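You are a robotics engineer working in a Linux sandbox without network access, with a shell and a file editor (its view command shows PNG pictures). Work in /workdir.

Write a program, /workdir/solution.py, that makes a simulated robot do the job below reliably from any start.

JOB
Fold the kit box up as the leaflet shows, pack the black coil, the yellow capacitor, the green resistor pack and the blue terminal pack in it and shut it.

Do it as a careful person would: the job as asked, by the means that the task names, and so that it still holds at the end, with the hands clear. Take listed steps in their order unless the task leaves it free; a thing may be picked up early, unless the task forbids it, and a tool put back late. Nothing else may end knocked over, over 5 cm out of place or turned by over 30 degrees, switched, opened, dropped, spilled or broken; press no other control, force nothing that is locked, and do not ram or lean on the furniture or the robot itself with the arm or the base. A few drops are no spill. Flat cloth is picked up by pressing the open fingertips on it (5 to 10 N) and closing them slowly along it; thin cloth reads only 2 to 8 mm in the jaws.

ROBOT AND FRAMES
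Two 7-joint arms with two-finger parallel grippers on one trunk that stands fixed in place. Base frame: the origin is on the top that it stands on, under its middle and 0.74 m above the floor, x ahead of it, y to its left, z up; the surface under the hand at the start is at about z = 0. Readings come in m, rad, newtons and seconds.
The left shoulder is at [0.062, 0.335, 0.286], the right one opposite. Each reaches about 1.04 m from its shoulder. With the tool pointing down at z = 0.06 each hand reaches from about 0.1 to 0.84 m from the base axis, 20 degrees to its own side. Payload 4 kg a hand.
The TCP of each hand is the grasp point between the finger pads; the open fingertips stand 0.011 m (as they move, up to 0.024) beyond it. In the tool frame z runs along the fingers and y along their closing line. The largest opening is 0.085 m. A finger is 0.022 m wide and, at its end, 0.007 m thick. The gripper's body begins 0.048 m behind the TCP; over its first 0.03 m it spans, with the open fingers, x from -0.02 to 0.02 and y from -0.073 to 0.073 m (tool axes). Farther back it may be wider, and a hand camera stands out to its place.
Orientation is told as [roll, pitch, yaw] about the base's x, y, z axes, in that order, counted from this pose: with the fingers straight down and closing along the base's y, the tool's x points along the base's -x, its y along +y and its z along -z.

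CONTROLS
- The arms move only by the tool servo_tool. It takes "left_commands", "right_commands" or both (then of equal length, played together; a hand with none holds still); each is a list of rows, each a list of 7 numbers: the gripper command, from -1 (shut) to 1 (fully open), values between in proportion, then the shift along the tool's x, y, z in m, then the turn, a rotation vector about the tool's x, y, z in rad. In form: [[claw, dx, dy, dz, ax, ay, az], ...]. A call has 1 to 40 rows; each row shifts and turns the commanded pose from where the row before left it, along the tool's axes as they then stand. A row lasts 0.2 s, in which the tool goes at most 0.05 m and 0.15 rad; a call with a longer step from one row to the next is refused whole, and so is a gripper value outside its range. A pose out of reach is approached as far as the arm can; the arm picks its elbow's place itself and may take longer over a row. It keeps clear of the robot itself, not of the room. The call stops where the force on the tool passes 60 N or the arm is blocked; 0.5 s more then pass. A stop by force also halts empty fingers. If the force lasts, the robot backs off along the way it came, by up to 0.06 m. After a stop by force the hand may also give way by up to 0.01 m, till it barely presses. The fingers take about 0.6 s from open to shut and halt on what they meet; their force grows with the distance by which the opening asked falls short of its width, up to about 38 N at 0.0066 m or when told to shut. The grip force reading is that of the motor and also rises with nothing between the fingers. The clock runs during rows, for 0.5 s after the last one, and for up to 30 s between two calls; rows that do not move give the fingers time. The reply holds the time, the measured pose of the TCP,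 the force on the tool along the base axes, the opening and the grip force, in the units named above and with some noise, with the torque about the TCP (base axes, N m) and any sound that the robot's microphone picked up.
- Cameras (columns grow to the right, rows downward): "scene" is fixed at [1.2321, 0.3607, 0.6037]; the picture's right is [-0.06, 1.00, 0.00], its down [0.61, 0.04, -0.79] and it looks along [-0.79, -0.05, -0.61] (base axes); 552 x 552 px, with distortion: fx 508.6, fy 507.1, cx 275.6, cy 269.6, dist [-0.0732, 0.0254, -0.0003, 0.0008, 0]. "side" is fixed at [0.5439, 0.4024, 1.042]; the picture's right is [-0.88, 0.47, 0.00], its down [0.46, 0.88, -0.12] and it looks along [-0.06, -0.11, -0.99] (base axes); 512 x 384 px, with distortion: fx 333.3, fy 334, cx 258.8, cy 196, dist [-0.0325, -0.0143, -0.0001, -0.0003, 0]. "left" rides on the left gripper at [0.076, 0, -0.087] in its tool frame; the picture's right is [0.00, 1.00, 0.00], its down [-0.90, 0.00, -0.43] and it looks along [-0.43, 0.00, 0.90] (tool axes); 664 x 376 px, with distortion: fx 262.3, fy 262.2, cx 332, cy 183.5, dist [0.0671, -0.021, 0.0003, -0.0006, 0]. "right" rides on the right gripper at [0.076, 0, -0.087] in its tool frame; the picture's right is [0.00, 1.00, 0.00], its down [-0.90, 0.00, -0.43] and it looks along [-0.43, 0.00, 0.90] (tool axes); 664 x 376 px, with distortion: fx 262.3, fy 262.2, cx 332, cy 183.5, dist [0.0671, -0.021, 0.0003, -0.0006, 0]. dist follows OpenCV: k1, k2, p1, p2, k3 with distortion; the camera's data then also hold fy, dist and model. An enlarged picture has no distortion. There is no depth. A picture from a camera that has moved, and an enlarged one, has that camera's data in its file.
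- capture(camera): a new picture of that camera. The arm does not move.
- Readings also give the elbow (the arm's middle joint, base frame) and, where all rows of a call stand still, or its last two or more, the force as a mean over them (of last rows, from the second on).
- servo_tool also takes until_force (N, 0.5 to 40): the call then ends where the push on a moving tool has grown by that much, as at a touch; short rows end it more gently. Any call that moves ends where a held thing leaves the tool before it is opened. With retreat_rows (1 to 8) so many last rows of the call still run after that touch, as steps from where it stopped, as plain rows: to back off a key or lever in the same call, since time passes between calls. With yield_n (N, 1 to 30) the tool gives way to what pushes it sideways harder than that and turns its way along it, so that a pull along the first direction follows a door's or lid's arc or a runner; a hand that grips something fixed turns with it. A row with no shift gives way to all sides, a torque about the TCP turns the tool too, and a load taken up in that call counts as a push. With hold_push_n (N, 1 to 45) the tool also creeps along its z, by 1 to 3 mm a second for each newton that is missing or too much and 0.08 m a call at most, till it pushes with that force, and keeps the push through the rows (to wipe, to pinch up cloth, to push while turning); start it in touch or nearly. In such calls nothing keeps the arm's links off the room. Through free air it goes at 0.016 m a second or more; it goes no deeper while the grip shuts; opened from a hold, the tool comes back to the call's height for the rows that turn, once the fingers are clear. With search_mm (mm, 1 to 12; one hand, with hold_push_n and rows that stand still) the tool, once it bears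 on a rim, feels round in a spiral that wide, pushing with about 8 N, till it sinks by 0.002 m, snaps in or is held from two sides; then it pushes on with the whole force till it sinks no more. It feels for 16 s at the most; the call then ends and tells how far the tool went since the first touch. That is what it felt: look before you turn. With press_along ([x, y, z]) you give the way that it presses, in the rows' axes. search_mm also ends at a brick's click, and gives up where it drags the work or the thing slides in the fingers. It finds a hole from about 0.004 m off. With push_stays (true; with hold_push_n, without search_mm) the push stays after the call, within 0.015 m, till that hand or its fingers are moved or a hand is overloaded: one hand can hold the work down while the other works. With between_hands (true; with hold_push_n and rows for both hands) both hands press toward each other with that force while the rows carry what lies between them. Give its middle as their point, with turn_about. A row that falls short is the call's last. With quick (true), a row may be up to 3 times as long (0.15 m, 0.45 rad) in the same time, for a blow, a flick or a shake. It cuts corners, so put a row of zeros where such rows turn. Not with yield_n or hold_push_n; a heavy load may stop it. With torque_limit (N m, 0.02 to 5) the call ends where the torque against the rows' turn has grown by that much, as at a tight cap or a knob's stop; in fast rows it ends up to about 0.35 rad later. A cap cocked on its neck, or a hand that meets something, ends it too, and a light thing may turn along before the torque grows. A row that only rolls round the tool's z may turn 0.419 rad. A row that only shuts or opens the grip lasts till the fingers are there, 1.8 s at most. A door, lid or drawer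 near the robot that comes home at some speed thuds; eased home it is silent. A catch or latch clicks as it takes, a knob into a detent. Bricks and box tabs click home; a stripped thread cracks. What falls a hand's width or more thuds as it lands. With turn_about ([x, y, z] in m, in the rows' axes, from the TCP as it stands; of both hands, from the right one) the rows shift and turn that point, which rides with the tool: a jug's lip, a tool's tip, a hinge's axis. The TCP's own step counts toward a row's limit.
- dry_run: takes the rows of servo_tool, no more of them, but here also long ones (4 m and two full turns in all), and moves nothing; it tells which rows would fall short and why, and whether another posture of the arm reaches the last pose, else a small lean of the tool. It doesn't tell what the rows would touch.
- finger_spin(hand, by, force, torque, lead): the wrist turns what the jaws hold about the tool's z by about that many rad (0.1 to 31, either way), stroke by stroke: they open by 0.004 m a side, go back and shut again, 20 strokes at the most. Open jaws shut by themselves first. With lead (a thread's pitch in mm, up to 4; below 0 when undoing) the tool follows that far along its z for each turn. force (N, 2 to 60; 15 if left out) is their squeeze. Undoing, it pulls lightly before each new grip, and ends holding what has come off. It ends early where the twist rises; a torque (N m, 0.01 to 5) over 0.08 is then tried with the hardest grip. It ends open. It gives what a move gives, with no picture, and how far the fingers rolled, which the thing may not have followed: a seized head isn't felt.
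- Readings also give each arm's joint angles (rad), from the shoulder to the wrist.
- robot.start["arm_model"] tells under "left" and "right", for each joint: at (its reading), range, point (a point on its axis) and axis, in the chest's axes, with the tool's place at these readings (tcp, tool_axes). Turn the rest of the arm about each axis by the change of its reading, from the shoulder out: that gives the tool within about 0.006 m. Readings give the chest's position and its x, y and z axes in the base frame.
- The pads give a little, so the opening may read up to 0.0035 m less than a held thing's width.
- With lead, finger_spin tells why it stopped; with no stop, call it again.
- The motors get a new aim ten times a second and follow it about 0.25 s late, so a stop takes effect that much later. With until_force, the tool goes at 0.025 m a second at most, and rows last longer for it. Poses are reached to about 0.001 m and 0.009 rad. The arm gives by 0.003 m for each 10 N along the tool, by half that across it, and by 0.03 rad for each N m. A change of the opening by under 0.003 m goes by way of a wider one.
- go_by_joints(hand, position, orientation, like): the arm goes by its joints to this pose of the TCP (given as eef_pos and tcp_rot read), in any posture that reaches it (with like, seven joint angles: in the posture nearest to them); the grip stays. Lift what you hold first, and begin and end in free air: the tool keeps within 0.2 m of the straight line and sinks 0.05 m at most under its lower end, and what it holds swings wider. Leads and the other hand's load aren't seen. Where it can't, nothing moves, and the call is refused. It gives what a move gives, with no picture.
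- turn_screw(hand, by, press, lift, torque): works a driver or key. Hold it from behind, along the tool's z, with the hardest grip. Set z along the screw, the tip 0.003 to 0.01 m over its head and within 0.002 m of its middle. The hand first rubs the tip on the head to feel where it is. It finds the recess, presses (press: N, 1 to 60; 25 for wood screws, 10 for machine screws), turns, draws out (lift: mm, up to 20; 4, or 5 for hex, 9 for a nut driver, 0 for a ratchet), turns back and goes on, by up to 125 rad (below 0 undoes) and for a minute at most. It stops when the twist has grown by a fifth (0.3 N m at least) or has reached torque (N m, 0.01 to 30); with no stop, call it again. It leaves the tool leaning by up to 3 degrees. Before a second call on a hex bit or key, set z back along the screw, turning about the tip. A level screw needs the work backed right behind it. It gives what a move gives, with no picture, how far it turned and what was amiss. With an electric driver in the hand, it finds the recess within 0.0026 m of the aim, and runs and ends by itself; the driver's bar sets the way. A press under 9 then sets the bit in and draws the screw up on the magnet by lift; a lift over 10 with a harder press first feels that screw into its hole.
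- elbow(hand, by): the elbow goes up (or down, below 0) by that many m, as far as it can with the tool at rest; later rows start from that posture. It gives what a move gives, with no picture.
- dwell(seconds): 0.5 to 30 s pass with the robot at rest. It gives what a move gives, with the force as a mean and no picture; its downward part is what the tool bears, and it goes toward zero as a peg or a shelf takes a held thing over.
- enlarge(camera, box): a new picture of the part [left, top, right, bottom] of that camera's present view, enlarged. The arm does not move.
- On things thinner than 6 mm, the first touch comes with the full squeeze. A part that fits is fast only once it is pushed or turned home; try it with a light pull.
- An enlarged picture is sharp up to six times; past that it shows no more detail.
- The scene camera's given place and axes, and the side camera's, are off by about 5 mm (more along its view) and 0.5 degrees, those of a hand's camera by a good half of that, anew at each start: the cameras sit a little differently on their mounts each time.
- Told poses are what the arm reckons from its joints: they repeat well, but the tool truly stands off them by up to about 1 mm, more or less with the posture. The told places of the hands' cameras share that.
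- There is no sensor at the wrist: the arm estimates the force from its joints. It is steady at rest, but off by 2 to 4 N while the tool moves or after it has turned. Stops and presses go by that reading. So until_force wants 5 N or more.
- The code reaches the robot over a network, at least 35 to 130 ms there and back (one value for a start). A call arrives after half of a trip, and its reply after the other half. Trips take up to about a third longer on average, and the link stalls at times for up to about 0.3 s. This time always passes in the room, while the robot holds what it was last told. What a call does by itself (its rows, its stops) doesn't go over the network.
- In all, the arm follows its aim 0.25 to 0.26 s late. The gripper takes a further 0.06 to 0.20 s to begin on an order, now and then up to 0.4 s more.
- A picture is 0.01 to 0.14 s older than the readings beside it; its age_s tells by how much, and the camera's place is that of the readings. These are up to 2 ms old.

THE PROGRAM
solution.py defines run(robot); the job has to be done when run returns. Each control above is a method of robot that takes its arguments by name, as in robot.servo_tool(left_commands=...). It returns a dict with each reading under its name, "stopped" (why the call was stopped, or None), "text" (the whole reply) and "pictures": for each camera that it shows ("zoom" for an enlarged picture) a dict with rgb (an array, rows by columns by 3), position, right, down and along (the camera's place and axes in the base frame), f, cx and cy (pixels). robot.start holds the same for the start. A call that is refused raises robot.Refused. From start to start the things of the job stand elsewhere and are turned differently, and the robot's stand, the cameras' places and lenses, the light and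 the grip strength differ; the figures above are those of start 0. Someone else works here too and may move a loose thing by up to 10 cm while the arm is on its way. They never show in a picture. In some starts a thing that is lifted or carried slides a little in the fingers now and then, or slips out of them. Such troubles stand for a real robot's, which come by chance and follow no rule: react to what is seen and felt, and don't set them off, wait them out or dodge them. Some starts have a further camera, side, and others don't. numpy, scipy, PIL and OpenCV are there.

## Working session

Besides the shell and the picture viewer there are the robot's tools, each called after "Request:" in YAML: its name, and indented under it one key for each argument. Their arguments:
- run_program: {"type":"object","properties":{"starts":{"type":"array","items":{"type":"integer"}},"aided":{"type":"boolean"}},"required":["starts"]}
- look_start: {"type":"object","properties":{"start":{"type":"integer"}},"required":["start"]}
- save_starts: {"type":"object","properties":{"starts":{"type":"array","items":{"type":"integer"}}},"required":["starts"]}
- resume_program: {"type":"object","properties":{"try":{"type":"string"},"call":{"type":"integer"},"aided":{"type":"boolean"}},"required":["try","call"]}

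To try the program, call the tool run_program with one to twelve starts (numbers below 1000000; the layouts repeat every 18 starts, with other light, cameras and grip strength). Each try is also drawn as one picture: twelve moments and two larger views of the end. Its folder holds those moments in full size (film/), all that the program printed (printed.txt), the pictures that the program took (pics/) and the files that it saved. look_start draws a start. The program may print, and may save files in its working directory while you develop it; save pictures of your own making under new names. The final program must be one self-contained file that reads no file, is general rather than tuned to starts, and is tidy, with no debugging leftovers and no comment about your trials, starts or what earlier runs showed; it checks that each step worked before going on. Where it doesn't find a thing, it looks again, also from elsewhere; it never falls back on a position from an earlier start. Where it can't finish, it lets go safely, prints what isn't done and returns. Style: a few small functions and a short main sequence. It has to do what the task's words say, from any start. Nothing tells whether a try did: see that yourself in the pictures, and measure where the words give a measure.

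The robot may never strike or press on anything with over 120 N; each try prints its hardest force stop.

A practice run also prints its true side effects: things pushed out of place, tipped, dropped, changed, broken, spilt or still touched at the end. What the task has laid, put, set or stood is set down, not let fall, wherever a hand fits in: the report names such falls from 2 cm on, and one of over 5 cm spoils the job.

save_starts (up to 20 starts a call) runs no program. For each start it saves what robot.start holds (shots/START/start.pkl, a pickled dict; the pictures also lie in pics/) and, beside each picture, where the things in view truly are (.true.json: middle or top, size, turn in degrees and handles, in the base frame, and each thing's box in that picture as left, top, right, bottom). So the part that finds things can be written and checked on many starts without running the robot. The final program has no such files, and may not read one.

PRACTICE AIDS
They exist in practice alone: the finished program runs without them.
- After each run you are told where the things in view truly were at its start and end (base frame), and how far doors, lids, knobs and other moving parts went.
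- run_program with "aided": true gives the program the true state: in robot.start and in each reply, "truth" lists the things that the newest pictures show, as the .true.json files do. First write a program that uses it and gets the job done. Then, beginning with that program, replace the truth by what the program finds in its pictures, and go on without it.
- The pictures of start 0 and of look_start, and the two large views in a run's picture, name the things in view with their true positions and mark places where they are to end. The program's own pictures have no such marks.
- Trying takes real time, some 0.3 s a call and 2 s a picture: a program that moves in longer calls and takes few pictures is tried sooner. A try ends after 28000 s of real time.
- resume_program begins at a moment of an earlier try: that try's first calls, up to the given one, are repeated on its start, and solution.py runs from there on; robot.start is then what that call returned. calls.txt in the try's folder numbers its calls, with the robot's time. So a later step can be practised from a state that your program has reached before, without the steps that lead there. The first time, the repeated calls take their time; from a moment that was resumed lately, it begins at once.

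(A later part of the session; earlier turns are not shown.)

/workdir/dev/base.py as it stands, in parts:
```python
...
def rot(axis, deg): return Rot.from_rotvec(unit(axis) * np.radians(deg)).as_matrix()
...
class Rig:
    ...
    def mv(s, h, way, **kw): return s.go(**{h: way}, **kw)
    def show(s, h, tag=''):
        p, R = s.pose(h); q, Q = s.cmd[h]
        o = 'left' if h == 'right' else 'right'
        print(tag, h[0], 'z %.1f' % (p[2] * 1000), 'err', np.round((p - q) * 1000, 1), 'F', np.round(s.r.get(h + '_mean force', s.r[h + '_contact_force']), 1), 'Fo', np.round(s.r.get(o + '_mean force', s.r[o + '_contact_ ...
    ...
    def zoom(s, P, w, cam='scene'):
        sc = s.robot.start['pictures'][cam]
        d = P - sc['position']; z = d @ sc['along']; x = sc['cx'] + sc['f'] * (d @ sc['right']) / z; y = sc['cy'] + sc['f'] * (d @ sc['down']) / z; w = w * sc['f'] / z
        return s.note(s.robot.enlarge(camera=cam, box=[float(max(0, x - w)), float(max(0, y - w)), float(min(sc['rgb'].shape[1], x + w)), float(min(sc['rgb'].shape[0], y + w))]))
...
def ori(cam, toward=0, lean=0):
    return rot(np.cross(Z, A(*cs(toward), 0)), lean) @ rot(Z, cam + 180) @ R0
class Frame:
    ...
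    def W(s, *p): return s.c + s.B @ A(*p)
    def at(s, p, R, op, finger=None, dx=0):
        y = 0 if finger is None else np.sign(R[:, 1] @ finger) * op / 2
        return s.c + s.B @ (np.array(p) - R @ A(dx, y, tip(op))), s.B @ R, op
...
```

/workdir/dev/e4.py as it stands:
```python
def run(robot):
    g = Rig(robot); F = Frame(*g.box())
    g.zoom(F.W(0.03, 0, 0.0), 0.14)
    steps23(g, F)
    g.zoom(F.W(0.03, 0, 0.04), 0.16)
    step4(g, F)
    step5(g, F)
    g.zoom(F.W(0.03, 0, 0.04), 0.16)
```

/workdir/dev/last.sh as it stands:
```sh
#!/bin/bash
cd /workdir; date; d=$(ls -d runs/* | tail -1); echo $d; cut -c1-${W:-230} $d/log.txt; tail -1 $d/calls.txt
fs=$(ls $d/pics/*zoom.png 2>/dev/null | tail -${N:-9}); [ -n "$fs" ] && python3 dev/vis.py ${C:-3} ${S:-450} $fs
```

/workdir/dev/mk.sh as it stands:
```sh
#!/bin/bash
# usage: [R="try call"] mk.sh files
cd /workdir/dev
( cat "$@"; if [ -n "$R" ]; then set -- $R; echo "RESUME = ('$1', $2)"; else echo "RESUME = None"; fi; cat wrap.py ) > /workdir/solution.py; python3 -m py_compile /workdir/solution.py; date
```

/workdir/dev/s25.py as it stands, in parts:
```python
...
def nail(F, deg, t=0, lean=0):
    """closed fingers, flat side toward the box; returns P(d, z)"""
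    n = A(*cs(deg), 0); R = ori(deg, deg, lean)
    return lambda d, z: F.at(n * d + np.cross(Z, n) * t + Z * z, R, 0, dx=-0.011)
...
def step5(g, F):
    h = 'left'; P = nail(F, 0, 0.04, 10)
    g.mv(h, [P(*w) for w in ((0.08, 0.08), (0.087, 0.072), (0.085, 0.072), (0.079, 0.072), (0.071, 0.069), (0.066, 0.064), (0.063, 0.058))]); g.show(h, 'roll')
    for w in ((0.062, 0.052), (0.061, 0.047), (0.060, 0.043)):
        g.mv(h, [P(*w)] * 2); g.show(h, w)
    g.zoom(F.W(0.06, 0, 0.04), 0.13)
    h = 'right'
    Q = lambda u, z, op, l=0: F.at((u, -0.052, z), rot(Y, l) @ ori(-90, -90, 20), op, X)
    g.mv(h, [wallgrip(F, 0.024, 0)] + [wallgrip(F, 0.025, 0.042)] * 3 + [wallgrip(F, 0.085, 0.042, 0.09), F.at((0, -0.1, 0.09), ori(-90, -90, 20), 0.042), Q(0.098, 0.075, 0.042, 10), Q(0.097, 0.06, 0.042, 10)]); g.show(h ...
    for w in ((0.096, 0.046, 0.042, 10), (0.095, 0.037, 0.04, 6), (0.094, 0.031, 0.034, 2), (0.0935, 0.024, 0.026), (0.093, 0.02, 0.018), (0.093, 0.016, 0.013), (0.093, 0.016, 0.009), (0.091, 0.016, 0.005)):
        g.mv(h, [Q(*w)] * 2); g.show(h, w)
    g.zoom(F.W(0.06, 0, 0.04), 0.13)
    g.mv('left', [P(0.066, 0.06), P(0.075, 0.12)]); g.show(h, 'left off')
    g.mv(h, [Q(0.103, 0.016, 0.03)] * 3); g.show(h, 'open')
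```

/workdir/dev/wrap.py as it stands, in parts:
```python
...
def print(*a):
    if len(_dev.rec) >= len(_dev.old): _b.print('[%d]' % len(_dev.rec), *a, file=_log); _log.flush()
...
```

```bash
cd /workdir; tail -32 runs/021_start13/log.txt | cut -c1-200; echo; tail -22 runs/021_start16/log.txt | cut -c1-200; python3 dev/vis.py 3 450 $(ls runs/021_start13/pics/*zoom.png | tail -3) $(ls runs/021_start16/pics/*zoom.png | tail -3)
```

```text
[14] over r z 47.6 err [ 0.4 -6.1  8.5] F [ -4.2 -15.4  20.4] Fo [-3.  0. 29.] op 0.0 | 429,178,1 y86 t0 LFE=-25 LS=147 RFE=-12 RS=74
[15] rel r z 105.3 err [ 0.2 -0.3  0.9] F [ 3.8 -0.5  4.8] Fo [-1. -0. 30.] op 0.0 | 429,178,1 y86 t0 LFE=-12 LS=74 RFE=-12 RS=74
[16] ear r z 43.8 err [ 0.5 -0.3  0.4] F [4.4 1.1 3.6] Fo [-2.  0. 30.] op 0.0 | 429,178,1 y86 t0 LFE=-12 LS=69 RFE=-12 RS=74
[17] rel r z 110.2 err [ 0.  -0.5  0.8] F [4.2 0.2 4. ] Fo [-1. -1. 31.] op 0.0 | 429,178,1 y86 t0 LS=69 RFE=-12 RS=74
[18] ear r z 43.9 err [0.1 0.8 0.5] F [4.5 1.5 3.1] Fo [-1. -2. 31.] op 0.0 | 429,178,1 y86 t0 LFE=164 LS=68 RFE=-12 RS=74
[19] rel r z 110.2 err [ 0.9 -0.2  0.8] F [4.4 0.8 1.6] Fo [-1. -1. 31.] op 0.0 | 430,178,1 y86 t0 LFE=84 LS=68 RFE=-12 RS=74
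[20] grip r z 50.2 err [0.5 0.3 0.8] F [6.4 0.9 6.8] Fo [-3. -3. 32.] op 2.9 | 430,178,1 y86 t0 LFE=84 LS=90 RFE=-12 RS=74
[21]  r z 50.2 err [ 1.   1.  11.8] F [ 2.2 -3.  24.9] Fo [ 4. -2. -3.] op 2.9 | 430,178,2 y86 t0 LFE=84 LS=90 RS=74
[22] ear l z 43.7 err [-0.2 -0.8  0.3] F [ 2.8 -4.1 -0.7] Fo [ 3. -3. 25.] op 0.0 | 430,178,2 y85 t0 LFE=84 LS=90 RFE=-12 RS=69
[23] rel l z 109.5 err [-0.6 -0.1  0.1] F [ 1.8 -3.8 -2.8] Fo [ 3. -2. 25.] op 0.0 | 430,178,2 y85 t0 LFE=84 LS=90 RS=69
[24] ear l z 43.8 err [-0.1 -0.6  0.4] F [ 1.2 -4.  -0.7] Fo [ 4. -2. 24.] op 0.0 | 431,179,2 y85 t0 LFE=84 LS=90 RFE=162 RS=68
[25] rel l z 109.8 err [-0.  -0.4  0.4] F [ 1.7 -4.9 -1.3] Fo [ 3. -3. 25.] op 0.0 | 431,179,2 y85 t0 LFE=84 LS=90 RFE=82 RS=68
[26] tap l z 109.4 err [ 0.4 -0.1 -0. ] F [ 3.1 -2.2 -2.5] Fo [ 3. -3. 24.] op 0.0 | 431,179,2 y85 t0 LFE=84 LS=90 RFE=82 RS=75
[29] edge 1.7 l z 26.8 err [7.4 1.5 2.9] F [13.  -4.3 -3.9] Fo [ 2. -3. 23.] op 0.0 | 429,180,2 y86 t0 FW=1 LFE=84 LS=90 RFE=82 RS=75
[30] lift l z 68.9 err [6.9 2.  6.9] F [11.7 -3.2  4.5] Fo [ 1. -2. 22.] op 0.0 | 428,180,2 y86 t0 IW=31 LFE=84 LS=90 RFE=82 RS=75 WT=26
[31] rest l z 27.8 err [ 0.4 -0.2  0.4] F [ 3.9 -4.3 -1.6] Fo [ 1. -3. 24.] op 0.0 | 429,180,2 y86 t0 IW=9 LFE=84 LS=90 RFE=82 RS=75 WT=7
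[32] up l z 114.3 err [-0.4 -0.1  0.4] F [ 3.8 -5.4 -1.4] Fo [ 2. -2. 22.] op 0.0 | 429,180,2 y86 t0 FW=85 IW=21 LFE=89 LS=90 RFE=88 RS=74 WT=19
[33] roll l z 85.1 err [ 4.2 -0.2  4.9] F [ 9.1 -6.7  4.1] Fo [ 2. -3. 24.] op 0.0 | 428,181,2 y86 t0 FW=91 IW=26 LFE=111 LS=90 RFE=106 RS=78 WT=46
[34] (0.062, 0.052) l z 82.4 err [ 3.8 -0.4  8.2] F [ 9.3 -4.7 11.4] Fo [ 2. -2. 23.] op 0.0 | 428,181,1 y86 t0 FW=91 IW=26 LFE=111 LS=90 RFE=109 RS=80 WT=53
[35] (0.061, 0.047) l z 81.6 err [ 4.6 -0.1 12.4] F [ 6.7 -4.1 21.5] Fo [ 2. -2. 23.] op 0.0 | 428,181,1 y86 t0 FW=91 IW=20 LFE=110 LS=90 RFE=111 RS=81 WT=59
[36] (0.06, 0.043) l z 80.5 err [ 5.1 -0.  15.3] F [ 2.7 -2.4 28.6] Fo [ 3. -2. 22.] op 0.0 | 428,181,1 y86 t0 FW=91 IW=13 LFE=106 LS=90 RFE=112 RS=83 WT=68
[38] straddle r z 86.0 err [0.3 0.1 1.5] F [3.4 0.7 3. ] Fo [ 4. -4. 26.] op 42.1 | 428,181,2 y86 t0 FW=91 IW=8 LFE=104 LS=89 RFE=113 RS=84 WT=74
[39] (0.096, 0.046, 0.042, 10) r z 73.5 err [0.8 0.1 3. ] F [4.7 1.2 4.5] Fo [ 5. -4. 25.] op 42.1 | 428,181,2 y86 t0 FW=91 IW=12 LFE=102 LS=89 RFE=114 RS=89 WT=80
[40] (0.095, 0.037, 0.04, 6) r z 69.6 err [0.9 0.  9.2] F [ 2.4 -1.5 15.6] Fo [ 4. -4. 25.] op 40.7 | 428,181,2 y86 t0 FW=91 IW=23 LFE=100 LS=89 RFE=112 RS=92 WT=79
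[41] (0.094, 0.031, 0.034, 2) r z 70.5 err [-2.3  0.7 16.8] F [-4.9 -6.7 29. ] Fo [ 4. -3. 25.] op 36.4 | 428,181,2 y86 t0 FW=91 IW=26 LFE=98 LS=89 RFE=111 RS=92 WT=78
[42] (0.0935, 0.024, 0.026) r z 66.6 err [-3.3  1.2 19.9] F [-8.6 -8.  35.8] Fo [ 3. -3. 28.] op 31.7 | 428,181,2 y86 t0 FW=91 IW=62 LFE=96 LS=87 RFE=105 RS=92 WT=59
[43] (0.093, 0.02, 0.018) r z 45.6 err [-2.1 -0.3  2.5] F [-0.1 -2.1  8.1] Fo [ 5. -3. 23.] op 22.3 | 428,181,2 y87 t0 FW=90 IW=61 LFE=90 LS=90 RFE=90 RS=90 WT=96
[44] (0.093, 0.016, 0.013) r z 45.7 err [-3.  -0.2  6.5] F [-4.7 -4.5 16.2] Fo [ 6. -4. 20.] op 20.9 | 428,181,2 y87 t0 FW=89 IW=65 LFE=90 LS=90 RFE=90 RS=90 WT=95
[45] (0.093, 0.016, 0.009) r z 45.7 err [-4.7 -0.1  6.5] F [-6.8 -5.2 17.8] Fo [ 6. -4. 20.] op 20.9 | 429,181,2 y87 t0 FW=89 IW=66 LFE=90 LS=90 RFE=90 RS=90 WT=95
[46] (0.091, 0.016, 0.005) r z 45.7 err [-4.5 -0.1  6.6] F [-6.5 -5.1 17.3] Fo [ 6. -4. 20.] op 20.9 | 429,180,2 y87 t0 FW=89 IW=66 LFE=90 LS=90 RFE=90 RS=90 WT=94
[48] left off r z 45.8 err [-0.6  1.   6.7] F [ 0.  -0.9 14.5] Fo [ 2. -5. -2.] op 20.9 | 432,182,2 y87 t0 FW=89 IW=67 LFE=90 LS=90 RFE=90 RS=90 WT=94
[49] open r z 40.1 err [0.7 0.1 1.6] F [2.3 0.9 6.4] Fo [ 4. -5. -2.] op 30.2 | 437,181,2 y87 t0 FW=88 IW=66 LFE=90 LS=89 RFE=90 RS=89 WT=87

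[24] ear l z 43.3 err [ 0.8 -0.8 -0.1] F [-3.8  2.  -1.3] Fo [-6. -4. 17.] op 0.0 | 450,196,2 y76 t0 LFE=85 LS=90 RFE=161 RS=68
[25] rel l z 109.2 err [ 0.7 -0.7 -0.2] F [-2.8  2.9 -1.8] Fo [-7. -4. 17.] op 0.0 | 450,196,2 y76 t0 LFE=85 LS=90 RFE=82 RS=68
[26] tap l z 109.2 err [ 0.1 -0.4 -0.2] F [-2.   3.4 -2. ] Fo [-6. -4. 18.] op 0.0 | 450,196,2 y76 t0 LFE=85 LS=90 RFE=82 RS=74
[29] edge 1.0 l z 26.6 err [6.9 0.3 2.7] F [ 7.7  2.4 -0.4] Fo [-7. -5. 15.] op 0.0 | 449,197,2 y77 t0 FW=1 LFE=85 LS=90 RFE=82 RS=74
[30] lift l z 68.6 err [6.9 0.8 6.6] F [4.9 1.7 5.1] Fo [-8. -4. 17.] op 0.0 | 447,198,2 y77 t0 IW=28 LFE=85 LS=90 RFE=82 RS=74 WT=28
[31] rest l z 27.9 err [ 0.3 -0.1  0.5] F [-4.5  2.5  0.5] Fo [-8. -3. 17.] op 0.0 | 447,198,2 y77 t0 IW=8 LFE=85 LS=90 RFE=82 RS=74 WT=8
[32] up l z 114.5 err [ 0.1 -0.2  0.6] F [-1.5  0.7 -0.1] Fo [-7. -3. 16.] op 0.0 | 447,198,2 y77 t0 FW=83 IW=20 LFE=89 LS=90 RFE=87 RS=73 WT=22
[33] roll l z 85.3 err [ 4.  -1.   5.1] F [ 1.5 -1.1  7.3] Fo [-6. -4. 16.] op 0.0 | 447,199,2 y77 t0 FW=91 IW=23 LFE=109 LS=90 RFE=107 RS=76 WT=47
[34] (0.062, 0.052) l z 82.1 err [ 3.5 -0.9  7.9] F [-0.7  2.9 11.8] Fo [-8. -4. 16.] op 0.0 | 447,199,2 y77 t0 FW=91 IW=23 LFE=110 LS=90 RFE=111 RS=80 WT=55
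[35] (0.061, 0.047) l z 81.3 err [ 4.1 -1.2 12.1] F [-1.6  1.9 19.5] Fo [-8. -4. 17.] op 0.0 | 447,199,1 y77 t0 FW=91 IW=18 LFE=110 LS=90 RFE=112 RS=81 WT=61
[36] (0.06, 0.043) l z 80.5 err [ 4.7 -1.3 15.3] F [-3.1  1.5 24.6] Fo [-9. -5. 17.] op 0.0 | 447,199,1 y77 t0 FW=91 IW=12 LFE=108 LS=90 RFE=114 RS=82 WT=68
[38] straddle r z 85.7 err [ 0.5 -0.2  1.2] F [-1.6 -1.6  0.1] Fo [-4.  2. 24.] op 42.0 | 447,199,2 y77 t0 FW=91 IW=8 LFE=101 LS=89 RFE=115 RS=83 WT=74
[39] (0.096, 0.046, 0.042, 10) r z 72.8 err [0.8 0.3 2.3] F [-2.9 -0.4  3.2] Fo [-4.  4. 24.] op 42.0 | 447,199,2 y77 t0 FW=91 IW=12 LFE=97 LS=89 RFE=115 RS=89 WT=81
[40] (0.095, 0.037, 0.04, 6) r z 70.5 err [ 1.   0.2 10.1] F [-5.  -2.5 11.7] Fo [-3.  2. 22.] op 41.6 | 447,199,2 y77 t0 FW=91 IW=17 LFE=96 LS=89 RFE=113 RS=92 WT=82
[41] (0.094, 0.031, 0.034, 2) r z 71.3 err [-2.1  1.2 17.6] F [-12.4  -7.1  28. ] Fo [-3.  2. 22.] op 37.2 | 447,199,2 y77 t0 FW=91 IW=23 LFE=95 LS=88 RFE=112 RS=92 WT=79
[42] (0.0935, 0.024, 0.026) r z 70.6 err [-4.5  2.5 23.9] F [-18.9  -8.3  35.7] Fo [-2.  2. 23.] op 34.1 | 447,199,2 y77 t0 FW=90 IW=40 LFE=94 LS=87 RFE=110 RS=92 WT=69
[43] (0.093, 0.02, 0.018) r z 42.9 err [-1.2 -2.3 -0.2] F [-6.2 -5.7  3. ] Fo [-3.  2. 22.] op 22.4 | 447,197,2 y78 t0 FW=89 IW=65 LFE=90 LS=90 RFE=90 RS=90 WT=94
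[44] (0.093, 0.016, 0.013) r z 42.9 err [-2.2 -1.7  3.7] F [-9.3 -6.4  9.2] Fo [-2.  2. 22.] op 20.4 | 447,197,2 y78 t0 FW=89 IW=74 LFE=90 LS=89 RFE=90 RS=89 WT=89
[45] (0.093, 0.016, 0.009) r z 43.3 err [-3.6 -1.1  4.1] F [-10.7  -5.4  10.4] Fo [-2.  3. 22.] op 19.2 | 447,197,2 y78 t0 FW=89 IW=79 LFE=90 LS=89 RFE=90 RS=89 WT=86
[46] (0.091, 0.016, 0.005) r z 43.3 err [-3.4 -1.1  4.2] F [-11.7  -6.8  11.7] Fo [-2.  3. 22.] op 19.2 | 447,197,2 y78 t0 FW=89 IW=80 LFE=90 LS=89 RFE=90 RS=89 WT=85
[48] left off r z 43.6 err [ 0.9 -0.2  4.5] F [-4.2 -2.7  8.5] Fo [-4.  2. -1.] op 14.4 | 450,199,2 y78 t0 FW=90 IW=100 LFE=90 LS=88 RFE=90 RS=88 WT=72
[49] open r z 39.1 err [0.6 0.1 0.6] F [-2.5 -1.4  1. ] Fo [-5.  2. -2.] op 30.4 | 449,200,2 y77 t0 FW=90 IW=106 LFE=90 LS=88 RFE=90 RS=88 WT=72
```

View /workdir/tmp/a.png

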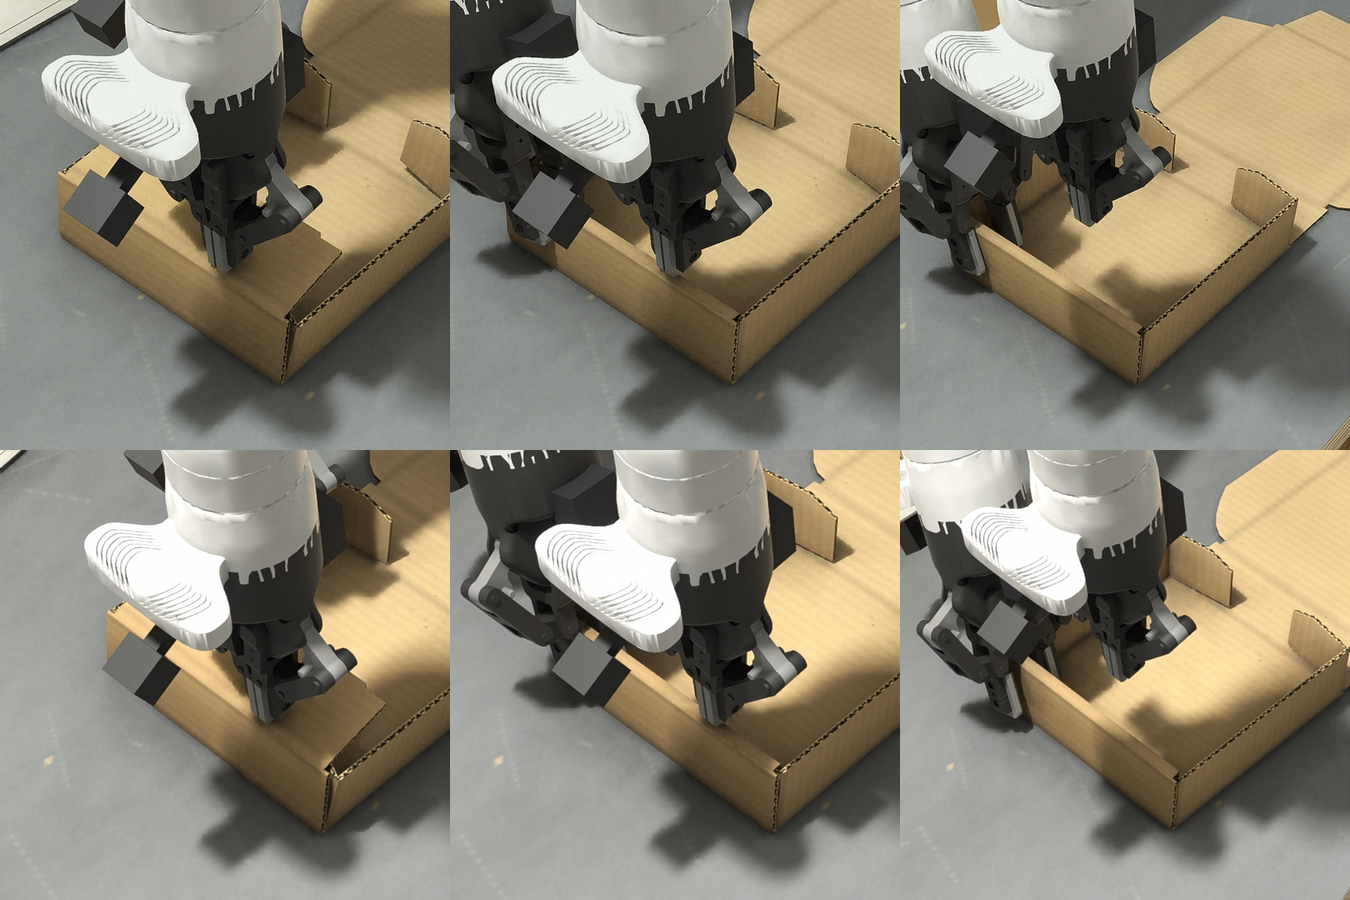

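```bash
cd /workdir/dev; python3 - <<'E'
s=open('s25.py').read()
i=s.index("    for w in ((0.096, 0.046, 0.042, 10)")
s=s[:i]+'''    g.mv(h, [Q(0.096, 0.046, 0.042, 10)] * 2); g.show(h, 'on')
    g.mv('left', [P(0.066, 0.06), P(0.07, 0.075), nail(F, 0, 0.11, 10)(0.075, 0.10)]); g.show(h, 'left off')
    Q = lambda u, z, op, l=0, k=0: F.at((u, -0.052, z), rot(Y, l) @ ori(-90, -90, k), op, X)
    for w in ((0.096, 0.042, 0.042, 10, 14), (0.096, 0.037, 0.04, 6, 8), (0.095, 0.031, 0.034, 2, 2), (0.094, 0.024, 0.028), (0.0935, 0.02, 0.023), (0.093, 0.02, 0.018), (0.093, 0.02, 0.013), (0.093, 0.02, 0.009), (0.093, 0.02, 0.004)):
        g.mv(h, [Q(*w)] * 2); g.show(h, w)
    g.zoom(F.W(0.06, 0, 0.04), 0.13)
    g.mv(h, [Q(0.103, 0.02, 0.03)] * 3); g.show(h, 'open')
    g.mv(h, [Q(0.103, 0.07, 0.03), Q(0.087, 0.07, 0.0), Q(0.087, 0.07, 0.0), Q(0.087, 0.06, 0.0)]); g.show(h, 'over')
    for z in (0.052, 0.046, 0.04, 0.06):
        g.mv(h, [Q(0.087, z, 0)] * 2); g.show(h, z)
'''
open('s25.py','w').write(s)
E
R="021_start13 39" ./mk.sh base.py s25.py e4.py; python3 - <<'E'
import pickle,zlib
st,R=pickle.loads(zlib.decompress(open('/workdir/runs/021_start16/rec.bin','rb').read()))
print(R[47][2]['text'][:1500])
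E
```

```text
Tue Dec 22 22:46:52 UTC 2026
time: 112.3
left_eef_pos: [0.5453, 0.2108, 0.1427]
left_tcp_rot: [-0.004, -0.174, 2.897]
left_contact_force: [-4.1, 1.5, -1.2]
left_ft_torque: [-0.37, -0.35, -0.17]
left_opening: 0.0
left_gripper_force: 25.1
left_joint angles: [0.159, 0.735, -0.148, 1.351, 0.101, 1.241, -0.073]
left_elbow: [0.3391, 0.2909, 0.5991]
right_eef_pos: [0.5203, 0.1142, 0.0436]
right_tcp_rot: [0.009, -0.353, 1.327]
right_contact_force: [-4.2, -2.7, 8.5]
right_ft_torque: [-0.14, -0.01, -0.09]
right_opening: 0.0144
right_gripper_force: 19.8
right_joint angles: [1.03, 0.976, 0.688, 1.464, -1.133, 0.874, -1.693]
right_elbow: [0.246, -0.033, 0.5178]
left joints allow a turn about the tool's z of: [3.84, -3.491]
right joints allow a turn about the tool's z of: [1.396, -6.283]
chest position: [-0.0001, -0.0, 0.286]
chest axes: [[1.0, 0.0, 0.0001], [0.0, 1.0, 0.0], [-0.0001, 0.0, 1.0]]
```

Request:
resume_program:
  try: "021_start13"
  call: 39
  aided: true

```text
start 13: the program ran to its end; ended at 130 s after 19 calls; force stops 0; side effects: kit front is still touched; kit inner is still touched; picture: runs/022_start13/film.png
truly, at the start (base frame, m): kit box middle [0.428, 0.177, 0.002], turned 86.0 degrees; black coil middle [0.666, 0.323, 0.011], turned -84.0 degrees; kit box inside top [0.426, 0.177, 0.003], turned 86.0 degrees; yellow capacitor middle [0.771, 0.206, 0.011], turned -178.0 degrees; green resistor pack middle [0.731, 0.107, 0.009], turned -41.0 degrees; blue terminal pack middle [0.886, 0.166, 0.011], turned 166.0 degrees; leaflet middle [0.405, -0.159, 0.133], turned 173.0 degrees; kit box right side middle [0.437, 0.289, 0.002], turned to 0.0 degrees (shut 90.0, open 0.0); kit box left side middle [0.419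, 0.065, 0.002], turned to 0.0 degrees (shut 90.0, open 0.0); kit box right back ear middle [0.32, 0.298, 0.002], turned to 0.0 degrees (shut 90.0, open 0.0); kit box left back ear middle [0.303, 0.074, 0.002], turned to 0.0 degrees (shut 90.0, open 0.0); kit box right front ear middle [0.554, 0.28, 0.002], turned to -0.0 degrees (shut 90.0, open 0.0); kit box left front ear middle [0.536, 0.056, 0.002], turned to -0.0 degrees (shut 90.0, open 0.0); kit box back wall middle [0.311, 0.186, 0.002], turned to -0.0 degrees (shut 90.0, open 0.0); kit box left lid wing middle [0.188, 0.093, 0.002], turned to 0.0 degrees (shut 90.0, open 0.0); kit box right lid wing middle [0.204, 0.297, 0.002], turned to 0.0 degrees (shut 90.0, open 0.0)
truly, at the end (base frame, m): kit box middle [0.433, 0.181, 0.029], turned 85.0 degrees; black coil middle [0.666, 0.323, 0.011], turned -84.0 degrees; kit box inside top [0.431, 0.182, 0.03], turned 85.0 degrees; yellow capacitor middle [0.771, 0.206, 0.011], turned -178.0 degrees; green resistor pack middle [0.731, 0.107, 0.009], turned -41.0 degrees; blue terminal pack middle [0.886, 0.166, 0.011], turned 166.0 degrees; kit box left front ear middle [0.514, 0.118, 0.066], turned to 89.7 degrees (shut 90.0, open 0.0); kit box wall top middle [0.516, 0.177, 0.089], turned to 69.9 degrees (shut 90.0, open 0.0); kit box inner wall middle [0.513, 0.177, 0.065], turned to 105.9 degrees (shut 90.0, open 0.0); kit box front wall middle [0.522, 0.176, 0.063], turned to 89.6 degrees (shut 90.0, open 0.0); kit box right front ear middle [0.523, 0.234, 0.061], turned to 89.7 degrees (shut 90.0, open 0.0); kit box left side middle [0.424, 0.096, 0.059], turned to 88.2 degrees (shut 90.0, open 0.0); kit box right side middle [0.438, 0.27, 0.051], turned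 to 88.2 degrees (shut 90.0, open 0.0); kit box left back ear middle [0.335, 0.131, 0.049], turned to 83.1 degrees (shut 90.0, open 0.0); kit box right back ear middle [0.343, 0.249, 0.044], turned to 81.1 degrees (shut 90.0, open 0.0); kit box back wall middle [0.316, 0.19, 0.019], turned to 0.9 degrees (shut 90.0, open 0.0)
truly, parts that move: kit box right side turns from 90 (shut) to 0 (open) degrees: 0 at the start, 0 to 146.9 on the way, 88.2 at the end; kit box left side turns from 90 (shut) to 0 (open) degrees: 0 at the start, 0 to 146.8 on the way, 88.2 at the end; kit box right back ear turns from 90 (shut) to 0 (open) degrees: 0 at the start, -25.6 to 159.4 on the way, 81.1 at the end; kit box left back ear turns from 90 (shut) to 0 (open) degrees: 0 at the start, -25.4 to 164.8 on the way, 83.1 at the end; kit box right front ear turns from 90 (shut) to 0 (open) degrees: -0 at the start, -25.7 to 161.5 on the way, 89.7 at the end; kit box left front ear turns from 90 (shut) to 0 (open) degrees: -0 at the start, -25.4 to 164.4 on the way, 89.7 at the end; kit box back wall turns from 90 (shut) to 0 (open) degrees: -0 at the start, -0 to 5.2 on the way, 0.9 at the end; kit box left lid wing turns from 90 (shut) to 0 (open) degrees: 0 at the start, 0 to 0 on the way, 0 at the end
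```

```bash
cd /workdir; dev/last.sh
```

```text
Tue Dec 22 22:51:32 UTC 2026
runs/022_start13
[39] on r z 73.5 err [0.8 0.1 3. ] F [4.7 1.2 4.5] Fo [ 5. -4. 25.] op 42.1 | 428,181,2 y86 t0 FW=91 IW=12 LFE=102 LS=89 RFE=114 RS=89 WT=80
[40] left off r z 72.9 err [ 0.5 -0.3  2.4] F [4.7 1.  5. ] Fo [ 2. -6. -3.] op 42.1 | 428,181,2 y86 t0 FW=91 IW=18 LFE=96 LS=88 RFE=113 RS=88 WT=76
[41] (0.096, 0.042, 0.042, 10, 14) r z 71.6 err [0.5 0.  4.4] F [ 4.6 -1.   9.6] Fo [ 2. -5. -2.] op 42.5 | 428,181,2 y86 t0 FW=91 IW=21 LFE=96 LS=87 RFE=112 RS=88 WT=74
[42] (0.096, 0.037, 0.04, 6, 8) r z 67.4 err [0.1 0.5 5.8] F [ 4.  -0.3 13. ] Fo [ 2. -4. -1.] op 41.0 | 428,181,2 y86 t0 FW=90 IW=29 LFE=95 LS=88 RFE=110 RS=92 WT=76
[43] (0.095, 0.031, 0.034, 2, 2) r z 67.7 err [-0.6  1.1 12.6] F [ 0.4 -3.8 23. ] Fo [ 3. -4. -2.] op 36.0 | 431,181,2 y86 t0 FW=90 IW=33 LFE=95 LS=87 RFE=108 RS=92 WT=74
[44]    stopped: stopped in row 2 (right hand): the held thing left the tool; the commanded pose is now the measured one
[45] (0.094, 0.024, 0.028) r z 49.9 err [ 0.9 -0.4  1.8] F [ 5.2 -1.1  6.7] Fo [ 3. -5. -2.] op 29.2 | 430,181,2 y86 t0 FW=89 IW=59 LFE=90 LS=89 RFE=90 RS=89 WT=85
[46] (0.0935, 0.02, 0.023) r z 46.1 err [ 0.8 -0.5  1.7] F [ 4.  -0.3  7.6] Fo [ 3. -5. -4.] op 23.8 | 430,181,2 y86 t0 FW=89 IW=63 LFE=90 LS=89 RFE=90 RS=89 WT=92
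[47] (0.093, 0.02, 0.018) r z 45.6 err [-0.3 -0.2  1. ] F [ 3.  -0.5  6.7] Fo [ 3. -6. -3.] op 20.2 | 430,182,2 y86 t0 FW=89 IW=68 LFE=90 LS=90 RFE=90 RS=90 WT=93
[48] (0.093, 0.02, 0.013) r z 45.7 err [-0.2 -0.4  1. ] F [ 2.9 -0.1  7.8] Fo [ 4. -5. -3.] op 19.4 | 432,181,2 y86 t0 FW=89 IW=71 LFE=90 LS=89 RFE=90 RS=89 WT=91
[49] (0.093, 0.02, 0.009) r z 46.0 err [-0.3  0.   1.3] F [ 2.9 -0.7  6.9] Fo [ 4. -6. -2.] op 18.0 | 433,182,2 y86 t0 FW=89 IW=79 LFE=90 LS=89 RFE=90 RS=89 WT=85
[50] (0.093, 0.02, 0.004) r z 46.0 err [-0.  -0.2  1.4] F [2.7 0.2 6.4] Fo [ 2. -6. -3.] op 17.3 | 436,181,2 y86 t0 FW=89 IW=82 LFE=90 LS=89 RFE=90 RS=89 WT=83
[52] open r z 43.8 err [ 1.2 -0.2 -0.1] F [4.7 0.  4.1] Fo [ 3. -7. -4.] op 31.0 | 440,182,2 y86 t0 FW=88 IW=68 LFE=89 LS=88 RFE=89 RS=88 WT=80
[53] over r z 85.2 err [ 0.7 -0.3  0.8] F [4.5 0.3 4.1] Fo [ 4. -5. -2.] op 15.1 | 435,180,25 y85 t9 BW=4 FW=89 IW=94 LFE=90 LS=88 RFE=90 RS=88 WT=76
[54] 0.052 r z 76.9 err [ 0.5 -0.3  0.5] F [ 4.8 -1.1  4.2] Fo [ 5. -4. -1.] op 14.8 | 434,180,19 y85 t7 BW=5 FW=89 IW=95 LFE=90 LS=88 RFE=90 RS=88 WT=75
[55] 0.046 r z 70.8 err [ 0.6 -0.3  0.4] F [ 4.9 -1.3  4.1] Fo [ 4. -5. -1.] op 14.0 | 433,181,15 y85 t6 BW=5 FW=89 IW=97 LFE=90 LS=88 RFE=90 RS=88 WT=74
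[56] 0.04 r z 65.0 err [0.5 0.  0.6] F [ 4.4 -1.6  3.8] Fo [ 5. -6. -1.] op 13.7 | 433,182,12 y85 t5 BW=4 FW=89 IW=99 LFE=90 LS=88 RFE=90 RS=88 WT=73
[57] 0.06 r z 84.9 err [ 0.8 -0.1  0.5] F [ 4.5 -0.2  2.5] Fo [ 4. -6. -1.] op 11.5 | 433,181,29 y85 t6 BW=1 FW=90 IW=106 LFE=90 LS=88 RFE=90 RS=88 WT=70
58 129.6 s enlarge
```

```bash
cd /workdir/dev; python3 - <<'E'
s=open('s25.py').read()
i=s.index("    for w in ((0.096, 0.042, 0.042, 10, 14)")
s=s[:i]+'''    for w in ((0.097, 0.042, 0.042, 10, 14), (0.099, 0.037, 0.04, 6, 8), (0.099, 0.031, 0.036, 2, 2), (0.097, 0.022, 0.032), (0.095, 0.012, 0.030), (0.095, 0.005, 0.029)):
        g.mv(h, [Q(*w)] * 2); g.show(h, w)
    C = lambda u, z, op: F.at((u, -0.052, z), ori(-90), op)
    for w in ((0.083, 0.005, 0.02), (0.086, 0.005, 0.012), (0.088, 0.005, 0), (0.088, 0.005, 0), (0.088, 0.005, 0)):
        g.mv(h, [C(*w)] * 3); g.show(h, w)
    g.mv(h, [C(0.088, 0.007, 0.04)] * 3); g.show(h, 'open')
    g.mv(h, [C(0.088, 0.08, 0.04)]); g.show(h, 'up')
'''
open('s25.py','w').write(s)
E
R="021_start13 39" ./mk.sh base.py s25.py e4.py
```

```text
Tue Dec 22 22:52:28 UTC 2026
```

Request:
resume_program:
  try: "021_start13"
  call: 39
  aided: true

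```text
start 13: the program ran to its end; ended at 129 s after 16 calls; force stops 0; side effects: none; picture: runs/023_start13/film.png
truly, at the start (base frame, m): kit box middle [0.428, 0.177, 0.002], turned 86.0 degrees; black coil middle [0.666, 0.323, 0.011], turned -84.0 degrees; kit box inside top [0.426, 0.177, 0.003], turned 86.0 degrees; yellow capacitor middle [0.771, 0.206, 0.011], turned -178.0 degrees; green resistor pack middle [0.731, 0.107, 0.009], turned -41.0 degrees; blue terminal pack middle [0.886, 0.166, 0.011], turned 166.0 degrees; leaflet middle [0.405, -0.159, 0.133], turned 173.0 degrees; kit box right side middle [0.437, 0.289, 0.002], turned to 0.0 degrees (shut 90.0, open 0.0); kit box left side middle [0.419, 0.065, 0.002], turned to 0.0 degrees (shut 90.0, open 0.0); kit box right back ear middle [0.32, 0.298, 0.002], turned to 0.0 degrees (shut 90.0, open 0.0); kit box left back ear middle [0.303, 0.074, 0.002], turned to 0.0 degrees (shut 90.0, open 0.0); kit box right front ear middle [0.554, 0.28, 0.002], turned to -0.0 degrees (shut 90.0, open 0.0); kit box left front ear middle [0.536, 0.056, 0.002], turned to -0.0 degrees (shut 90.0, open 0.0); kit box back wall middle [0.311, 0.186, 0.002], turned to -0.0 degrees (shut 90.0, open 0.0); kit box left lid wing middle [0.188, 0.093, 0.002], turned to 0.0 degrees (shut 90.0, open 0.0); kit box right lid wing middle [0.204, 0.297, 0.002], turned to 0.0 degrees (shut 90.0, open 0.0)
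truly, at the end (base frame, m): kit box middle [0.431, 0.182, 0.002], turned 86.0 degrees; black coil middle [0.666, 0.323, 0.011], turned -84.0 degrees; kit box inside top [0.429, 0.183, 0.003], turned 86.0 degrees; yellow capacitor middle [0.771, 0.206, 0.011], turned -178.0 degrees; green resistor pack middle [0.731, 0.107, 0.009], turned -41.0 degrees; blue terminal pack middle [0.886, 0.166, 0.011], turned 166.0 degrees; kit box left front ear middle [0.514, 0.118, 0.028], turned to 89.6 degrees (shut 90.0, open 0.0); kit box wall top middle [0.519, 0.176, 0.054], turned to 71.7 degrees (shut 90.0, open 0.0); kit box inner wall middle [0.515, 0.176, 0.029], turned to 107.1 degrees (shut 90.0, open 0.0); kit box front wall middle [0.522, 0.175, 0.027], turned to 89.9 degrees (shut 90.0, open 0.0); kit box right front ear middle [0.523, 0.233, 0.028], turned to 89.6 degrees (shut 90.0, open 0.0); kit box left side middle [0.424, 0.095, 0.027], turned to 88.4 degrees (shut 90.0, open 0.0); kit box right side middle [0.437, 0.269, 0.027], turned to 88.4 degrees (shut 90.0, open 0.0); kit box left back ear middle [0.335, 0.131, 0.028], turned to 83.0 degrees (shut 90.0, open 0.0); kit box right back ear middle [0.343, 0.248, 0.028], turned to 81.0 degrees (shut 90.0, open 0.0); kit box back wall middle [0.314, 0.192, 0.002], turned to -0.0 degrees (shut 90.0, open 0.0)
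truly, parts that move: kit box right side turns from 90 (shut) to 0 (open) degrees: 0 at the start, 0 to 91.6 on the way, 88.4 at the end; kit box left side turns from 90 (shut) to 0 (open) degrees: 0 at the start, 0 to 90 on the way, 88.4 at the end; kit box right back ear turns from 90 (shut) to 0 (open) degrees: 0 at the start, 0 to 81.5 on the way, 81 at the end; kit box left back ear turns from 90 (shut) to 0 (open) degrees: 0 at the start, 0 to 83.6 on the way, 83 at the end; kit box right front ear turns from 90 (shut) to 0 (open) degrees: -0 at the start, -0 to 113.6 on the way, 89.6 at the end; kit box left front ear turns from 90 (shut) to 0 (open) degrees: -0 at the start, -0 to 102.2 on the way, 89.6 at the end; kit box back wall turns from 90 (shut) to 0 (open) degrees: -0 at the start, -0 to 0.1 on the way, -0 at the end; kit box left lid wing turns from 90 (shut) to 0 (open) degrees: 0 at the start, 0 to 0 on the way, 0 at the end
```

```bash
cd /workdir; dev/last.sh
```

```text
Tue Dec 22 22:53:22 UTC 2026
runs/023_start13
[39] on r z 73.5 err [0.8 0.1 3. ] F [4.7 1.2 4.5] Fo [ 5. -4. 25.] op 42.1 | 428,181,2 y86 t0 FW=91 IW=12 LFE=102 LS=89 RFE=114 RS=89 WT=80
[40] left off r z 72.9 err [ 0.5 -0.3  2.4] F [4.8 0.9 4.9] Fo [ 2. -5. -2.] op 42.1 | 428,181,2 y86 t0 FW=91 IW=18 LFE=96 LS=87 RFE=112 RS=88 WT=76
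[41] (0.097, 0.042, 0.042, 10, 14) r z 71.1 err [-0.2  0.   3.9] F [ 3.7 -1.5  9.7] Fo [ 2. -4. -2.] op 42.5 | 428,181,2 y86 t0 FW=91 IW=22 LFE=96 LS=87 RFE=112 RS=89 WT=74
[42] (0.099, 0.037, 0.04, 6, 8) r z 67.1 err [-0.1  0.5  5.5] F [ 3.7  0.7 12.6] Fo [ 2. -3. -2.] op 40.7 | 430,181,2 y86 t0 FW=90 IW=30 LFE=94 LS=88 RFE=108 RS=92 WT=77
[43] (0.099, 0.031, 0.036, 2, 2) r z 66.7 err [-0.1  0.8 11.8] F [ 1.8 -2.3 21.7] Fo [ 3. -4. -2.] op 38.2 | 432,181,2 y87 t0 FW=90 IW=34 LFE=94 LS=88 RFE=106 RS=92 WT=76
[44] (0.097, 0.022, 0.032) r z 46.6 err [ 0.6 -0.1  0.9] F [ 5.7 -0.9  4.5] Fo [ 1. -4. -3.] op 32.8 | 433,182,2 y87 t0 FW=89 IW=51 LFE=91 LS=89 RFE=91 RS=89 WT=91
[45] (0.095, 0.012, 0.03) r z 40.1 err [1.5 0.4 4.2] F [ 5.6 -1.7  7.9] Fo [ 2. -5. -3.] op 30.2 | 432,182,2 y86 t0 FW=89 IW=53 LFE=91 LS=90 RFE=91 RS=90 WT=96
[46]    stopped: stopped in row 2 (right hand): the held thing left the tool; the commanded pose is now the measured one
[47] (0.095, 0.005, 0.029) r z 31.4 err [1.2 0.6 2.4] F [4.4 0.3 7.9] Fo [ 3. -6. -4.] op 29.2 | 432,183,2 y86 t0 FW=89 IW=59 LFE=90 LS=90 RFE=90 RS=90 WT=97
[48] (0.083, 0.005, 0.02) r z 30.9 err [0.9 0.1 1.4] F [4.6 1.6 7.1] Fo [ 4. -5. -4.] op 24.1 | 432,183,2 y86 t0 FW=89 IW=71 LFE=90 LS=89 RFE=90 RS=89 WT=91
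[49] (0.086, 0.005, 0.012) r z 31.6 err [1.  0.3 1.9] F [4.  0.6 8.8] Fo [ 4. -6. -3.] op 17.6 | 432,183,2 y86 t0 FW=89 IW=94 LFE=90 LS=88 RFE=90 RS=88 WT=76
[50] (0.088, 0.005, 0) r z 31.5 err [ 0.5 -0.1  2.1] F [ 3.5 -0.1  8.6] Fo [ 2. -6. -3.] op 9.4 | 430,183,2 y85 t0 FW=90 IW=110 LFE=90 LS=88 RFE=90 RS=88 WT=71
[51] (0.088, 0.005, 0) r z 31.5 err [ 0.6 -0.1  2.1] F [3.6 0.  8.6] Fo [ 3. -7. -4.] op 9.4 | 430,183,2 y85 t0 FW=90 IW=109 LFE=90 LS=88 RFE=90 RS=88 WT=71
[52] (0.088, 0.005, 0) r z 31.5 err [ 0.6 -0.1  2.1] F [3.6 0.1 8.6] Fo [ 3. -6. -3.] op 9.4 | 430,183,2 y85 t0 FW=90 IW=109 LFE=90 LS=88 RFE=90 RS=88 WT=71
[53] open r z 30.6 err [ 0.7 -0.3  0.8] F [5.1 0.2 4.5] Fo [ 5. -5. -2.] op 40.3 | 431,182,2 y86 t0 FW=90 IW=107 LFE=90 LS=88 RFE=90 RS=88 WT=72
[54] up r z 103.3 err [-0.  -0.6  0.5] F [ 4.5 -0.1  2. ] Fo [ 4. -6. -1.] op 40.3 | 431,182,2 y86 t0 FW=90 IW=107 LFE=90 LS=88 RFE=90 RS=88 WT=72
55 128.7 s enlarge
```

```bash
cd /workdir/dev; cat >> s25.py <<'E'
    g.mv(h, [C(0.086, 0.07, 0.0)] * 3 + [C(0.086, 0.06, 0.0)]); g.show(h, 'over')
    for z in (0.052, 0.046, 0.04, 0.035, 0.06):
        g.mv(h, [C(0.086, z, 0)] * 2); g.show(h, z)
    g.mv(h, [F.at((0.0, -0.05, 0.1), ori(-90), 0.085)])
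    g.mv(h, [F.at((0.0, -0.05, 0.06), ori(-90, 180, 35), 0.085)])
    g.robot.capture(camera='right')
    g.robot.enlarge(camera='right', box=[130, 50, 530, 376])
E
R="021_start13 39" ./mk.sh base.py s25.py e4.py
```

```text
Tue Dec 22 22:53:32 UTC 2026
```

Request:
resume_program:
  try: "021_start13"
  call: 39
  aided: true

```text
start 13: the program ran to its end; ended at 140 s after 27 calls; force stops 0; side effects: none; picture: runs/024_start13/film.png
truly, at the start (base frame, m): kit box middle [0.428, 0.177, 0.002], turned 86.0 degrees; black coil middle [0.666, 0.323, 0.011], turned -84.0 degrees; kit box inside top [0.426, 0.177, 0.003], turned 86.0 degrees; yellow capacitor middle [0.771, 0.206, 0.011], turned -178.0 degrees; green resistor pack middle [0.731, 0.107, 0.009], turned -41.0 degrees; blue terminal pack middle [0.886, 0.166, 0.011], turned 166.0 degrees; leaflet middle [0.405, -0.159, 0.133], turned 173.0 degrees; kit box right side middle [0.437, 0.289, 0.002], turned to 0.0 degrees (shut 90.0, open 0.0); kit box left side middle [0.419, 0.065, 0.002], turned to 0.0 degrees (shut 90.0, open 0.0); kit box right back ear middle [0.32, 0.298, 0.002], turned to 0.0 degrees (shut 90.0, open 0.0); kit box left back ear middle [0.303, 0.074, 0.002], turned to 0.0 degrees (shut 90.0, open 0.0); kit box right front ear middle [0.554, 0.28, 0.002], turned to -0.0 degrees (shut 90.0, open 0.0); kit box left front ear middle [0.536, 0.056, 0.002], turned to -0.0 degrees (shut 90.0, open 0.0); kit box back wall middle [0.311, 0.186, 0.002], turned to -0.0 degrees (shut 90.0, open 0.0); kit box left lid wing middle [0.188, 0.093, 0.002], turned to 0.0 degrees (shut 90.0, open 0.0); kit box right lid wing middle [0.204, 0.297, 0.002], turned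 to 0.0 degrees (shut 90.0, open 0.0)
truly, at the end (base frame, m): kit box middle [0.43, 0.184, 0.002], turned 86.0 degrees; black coil middle [0.666, 0.323, 0.011], turned -84.0 degrees; kit box inside top [0.428, 0.184, 0.003], turned 86.0 degrees; yellow capacitor middle [0.771, 0.206, 0.011], turned -178.0 degrees; green resistor pack middle [0.731, 0.107, 0.009], turned -41.0 degrees; blue terminal pack middle [0.886, 0.166, 0.011], turned 166.0 degrees; kit box left side middle [0.423, 0.097, 0.027], turned to 89.0 degrees (shut 90.0, open 0.0); kit box left back ear middle [0.334, 0.132, 0.028], turned to 82.9 degrees (shut 90.0, open 0.0); kit box right front ear middle [0.522, 0.234, 0.028], turned to 89.6 degrees (shut 90.0, open 0.0); kit box wall top middle [0.518, 0.177, 0.053], turned to 87.3 degrees (shut 90.0, open 0.0); kit box inner wall middle [0.514, 0.177, 0.028], turned to 91.9 degrees (shut 90.0, open 0.0); kit box front wall middle [0.521, 0.177, 0.027], turned to 89.4 degrees (shut 90.0, open 0.0); kit box right side middle [0.436, 0.27, 0.027], turned to 89.0 degrees (shut 90.0, open 0.0); kit box back wall middle [0.313, 0.193, 0.002], turned to -0.1 degrees (shut 90.0, open 0.0); kit box right back ear middle [0.342, 0.25, 0.028], turned to 80.9 degrees (shut 90.0, open 0.0); kit box lid middle [0.201, 0.202, 0.002], turned to 0.0 degrees (shut 90.0, open 0.0)
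truly, parts that move: kit box right side turns from 90 (shut) to 0 (open) degrees: 0 at the start, 0 to 91.6 on the way, 89 at the end; kit box left side turns from 90 (shut) to 0 (open) degrees: 0 at the start, 0 to 90.1 on the way, 89 at the end; kit box right back ear turns from 90 (shut) to 0 (open) degrees: 0 at the start, 0 to 81.5 on the way, 80.9 at the end; kit box left back ear turns from 90 (shut) to 0 (open) degrees: 0 at the start, 0 to 83.6 on the way, 82.9 at the end; kit box right front ear turns from 90 (shut) to 0 (open) degrees: -0 at the start, -0 to 113.6 on the way, 89.6 at the end; kit box left front ear turns from 90 (shut) to 0 (open) degrees: -0 at the start, -0 to 102.2 on the way, 89.6 at the end; kit box back wall turns from 90 (shut) to 0 (open) degrees: -0 at the start, -2 to 0.1 on the way, -0.1 at the end; kit box left lid wing turns from 90 (shut) to 0 (open) degrees: 0 at the start, 0 to 0 on the way, 0 at the end
```

```bash
cd /workdir; C=2 S=700 dev/last.sh | tail -12
```

```text
[52] (0.088, 0.005, 0) r z 32.1 err [-0.4  0.3  2.7] F [3.  1.8 6.8] Fo [ 3. -5. -2.] op 9.4 | 429,184,2 y86 t0 FW=90 IW=108 LFE=90 LS=88 RFE=90 RS=88 WT=72
[53] (0.088, 0.005, 0) r z 32.1 err [-0.3  0.3  2.7] F [3.  1.7 6.7] Fo [ 4. -5. -2.] op 9.4 | 429,184,2 y86 t0 FW=90 IW=108 LFE=90 LS=88 RFE=90 RS=88 WT=72
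[54] open r z 30.3 err [-0.3 -0.   0.5] F [4.5 0.8 2.5] Fo [ 4. -6. -1.] op 40.0 | 430,184,2 y86 t0 FW=90 IW=106 LFE=90 LS=88 RFE=90 RS=88 WT=73
[55] up r z 103.6 err [-0.3 -0.6  0.8] F [4.1 0.4 3.1] Fo [ 3. -6. -1.] op 40.3 | 430,184,2 y86 t0 FW=90 IW=106 LFE=90 LS=88 RFE=90 RS=88 WT=73
[56] over r z 85.1 err [ 0.3 -0.2  0.7] F [ 4.3 -0.1  4.6] Fo [ 3. -6. -0.] op 0.0 | 430,184,2 y86 t0 FW=90 IW=106 LFE=90 LS=88 RFE=90 RS=88 WT=73
[57] 0.052 r z 79.0 err [0.3 0.  2.6] F [5.  0.2 7. ] Fo [ 2. -5.  1.] op 0.0 | 430,184,2 y86 t0 FW=90 IW=100 LFE=90 LS=89 RFE=90 RS=89 WT=79
[58]    NOTE heard click, click
[58] 0.046 r z 78.5 err [1.  0.4 8.1] F [ 3.3 -1.4 15. ] Fo [ 3. -6. -1.] op 0.0 | 430,184,2 y86 t0 FW=90 IW=99 LFE=90 LS=89 RFE=90 RS=89 WT=80
[59] 0.04 r z 78.3 err [ 2.   0.4 13.9] F [ 2.  -3.6 23.3] Fo [ 3. -6. -1.] op 0.0 | 430,184,3 y86 t1 BW=-2 FW=90 IW=97 LFE=90 LS=89 RFE=90 RS=89 WT=82
[60] 0.035 r z 77.8 err [ 3.   0.3 18.4] F [ 1.3 -4.8 28.7] Fo [ 3. -6. -1.] op 0.0 | 430,184,5 y86 t2 BW=-2 FW=90 IW=93 LFE=90 LS=89 RFE=90 RS=89 WT=86
[61] 0.06 r z 84.9 err [0.2 0.  0.5] F [4.  0.1 3.5] Fo [ 3. -6. -2.] op 0.0 | 430,184,2 y86 t0 FW=89 IW=92 LFE=90 LS=89 RFE=90 RS=89 WT=87
66 140.1 s enlarge
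```

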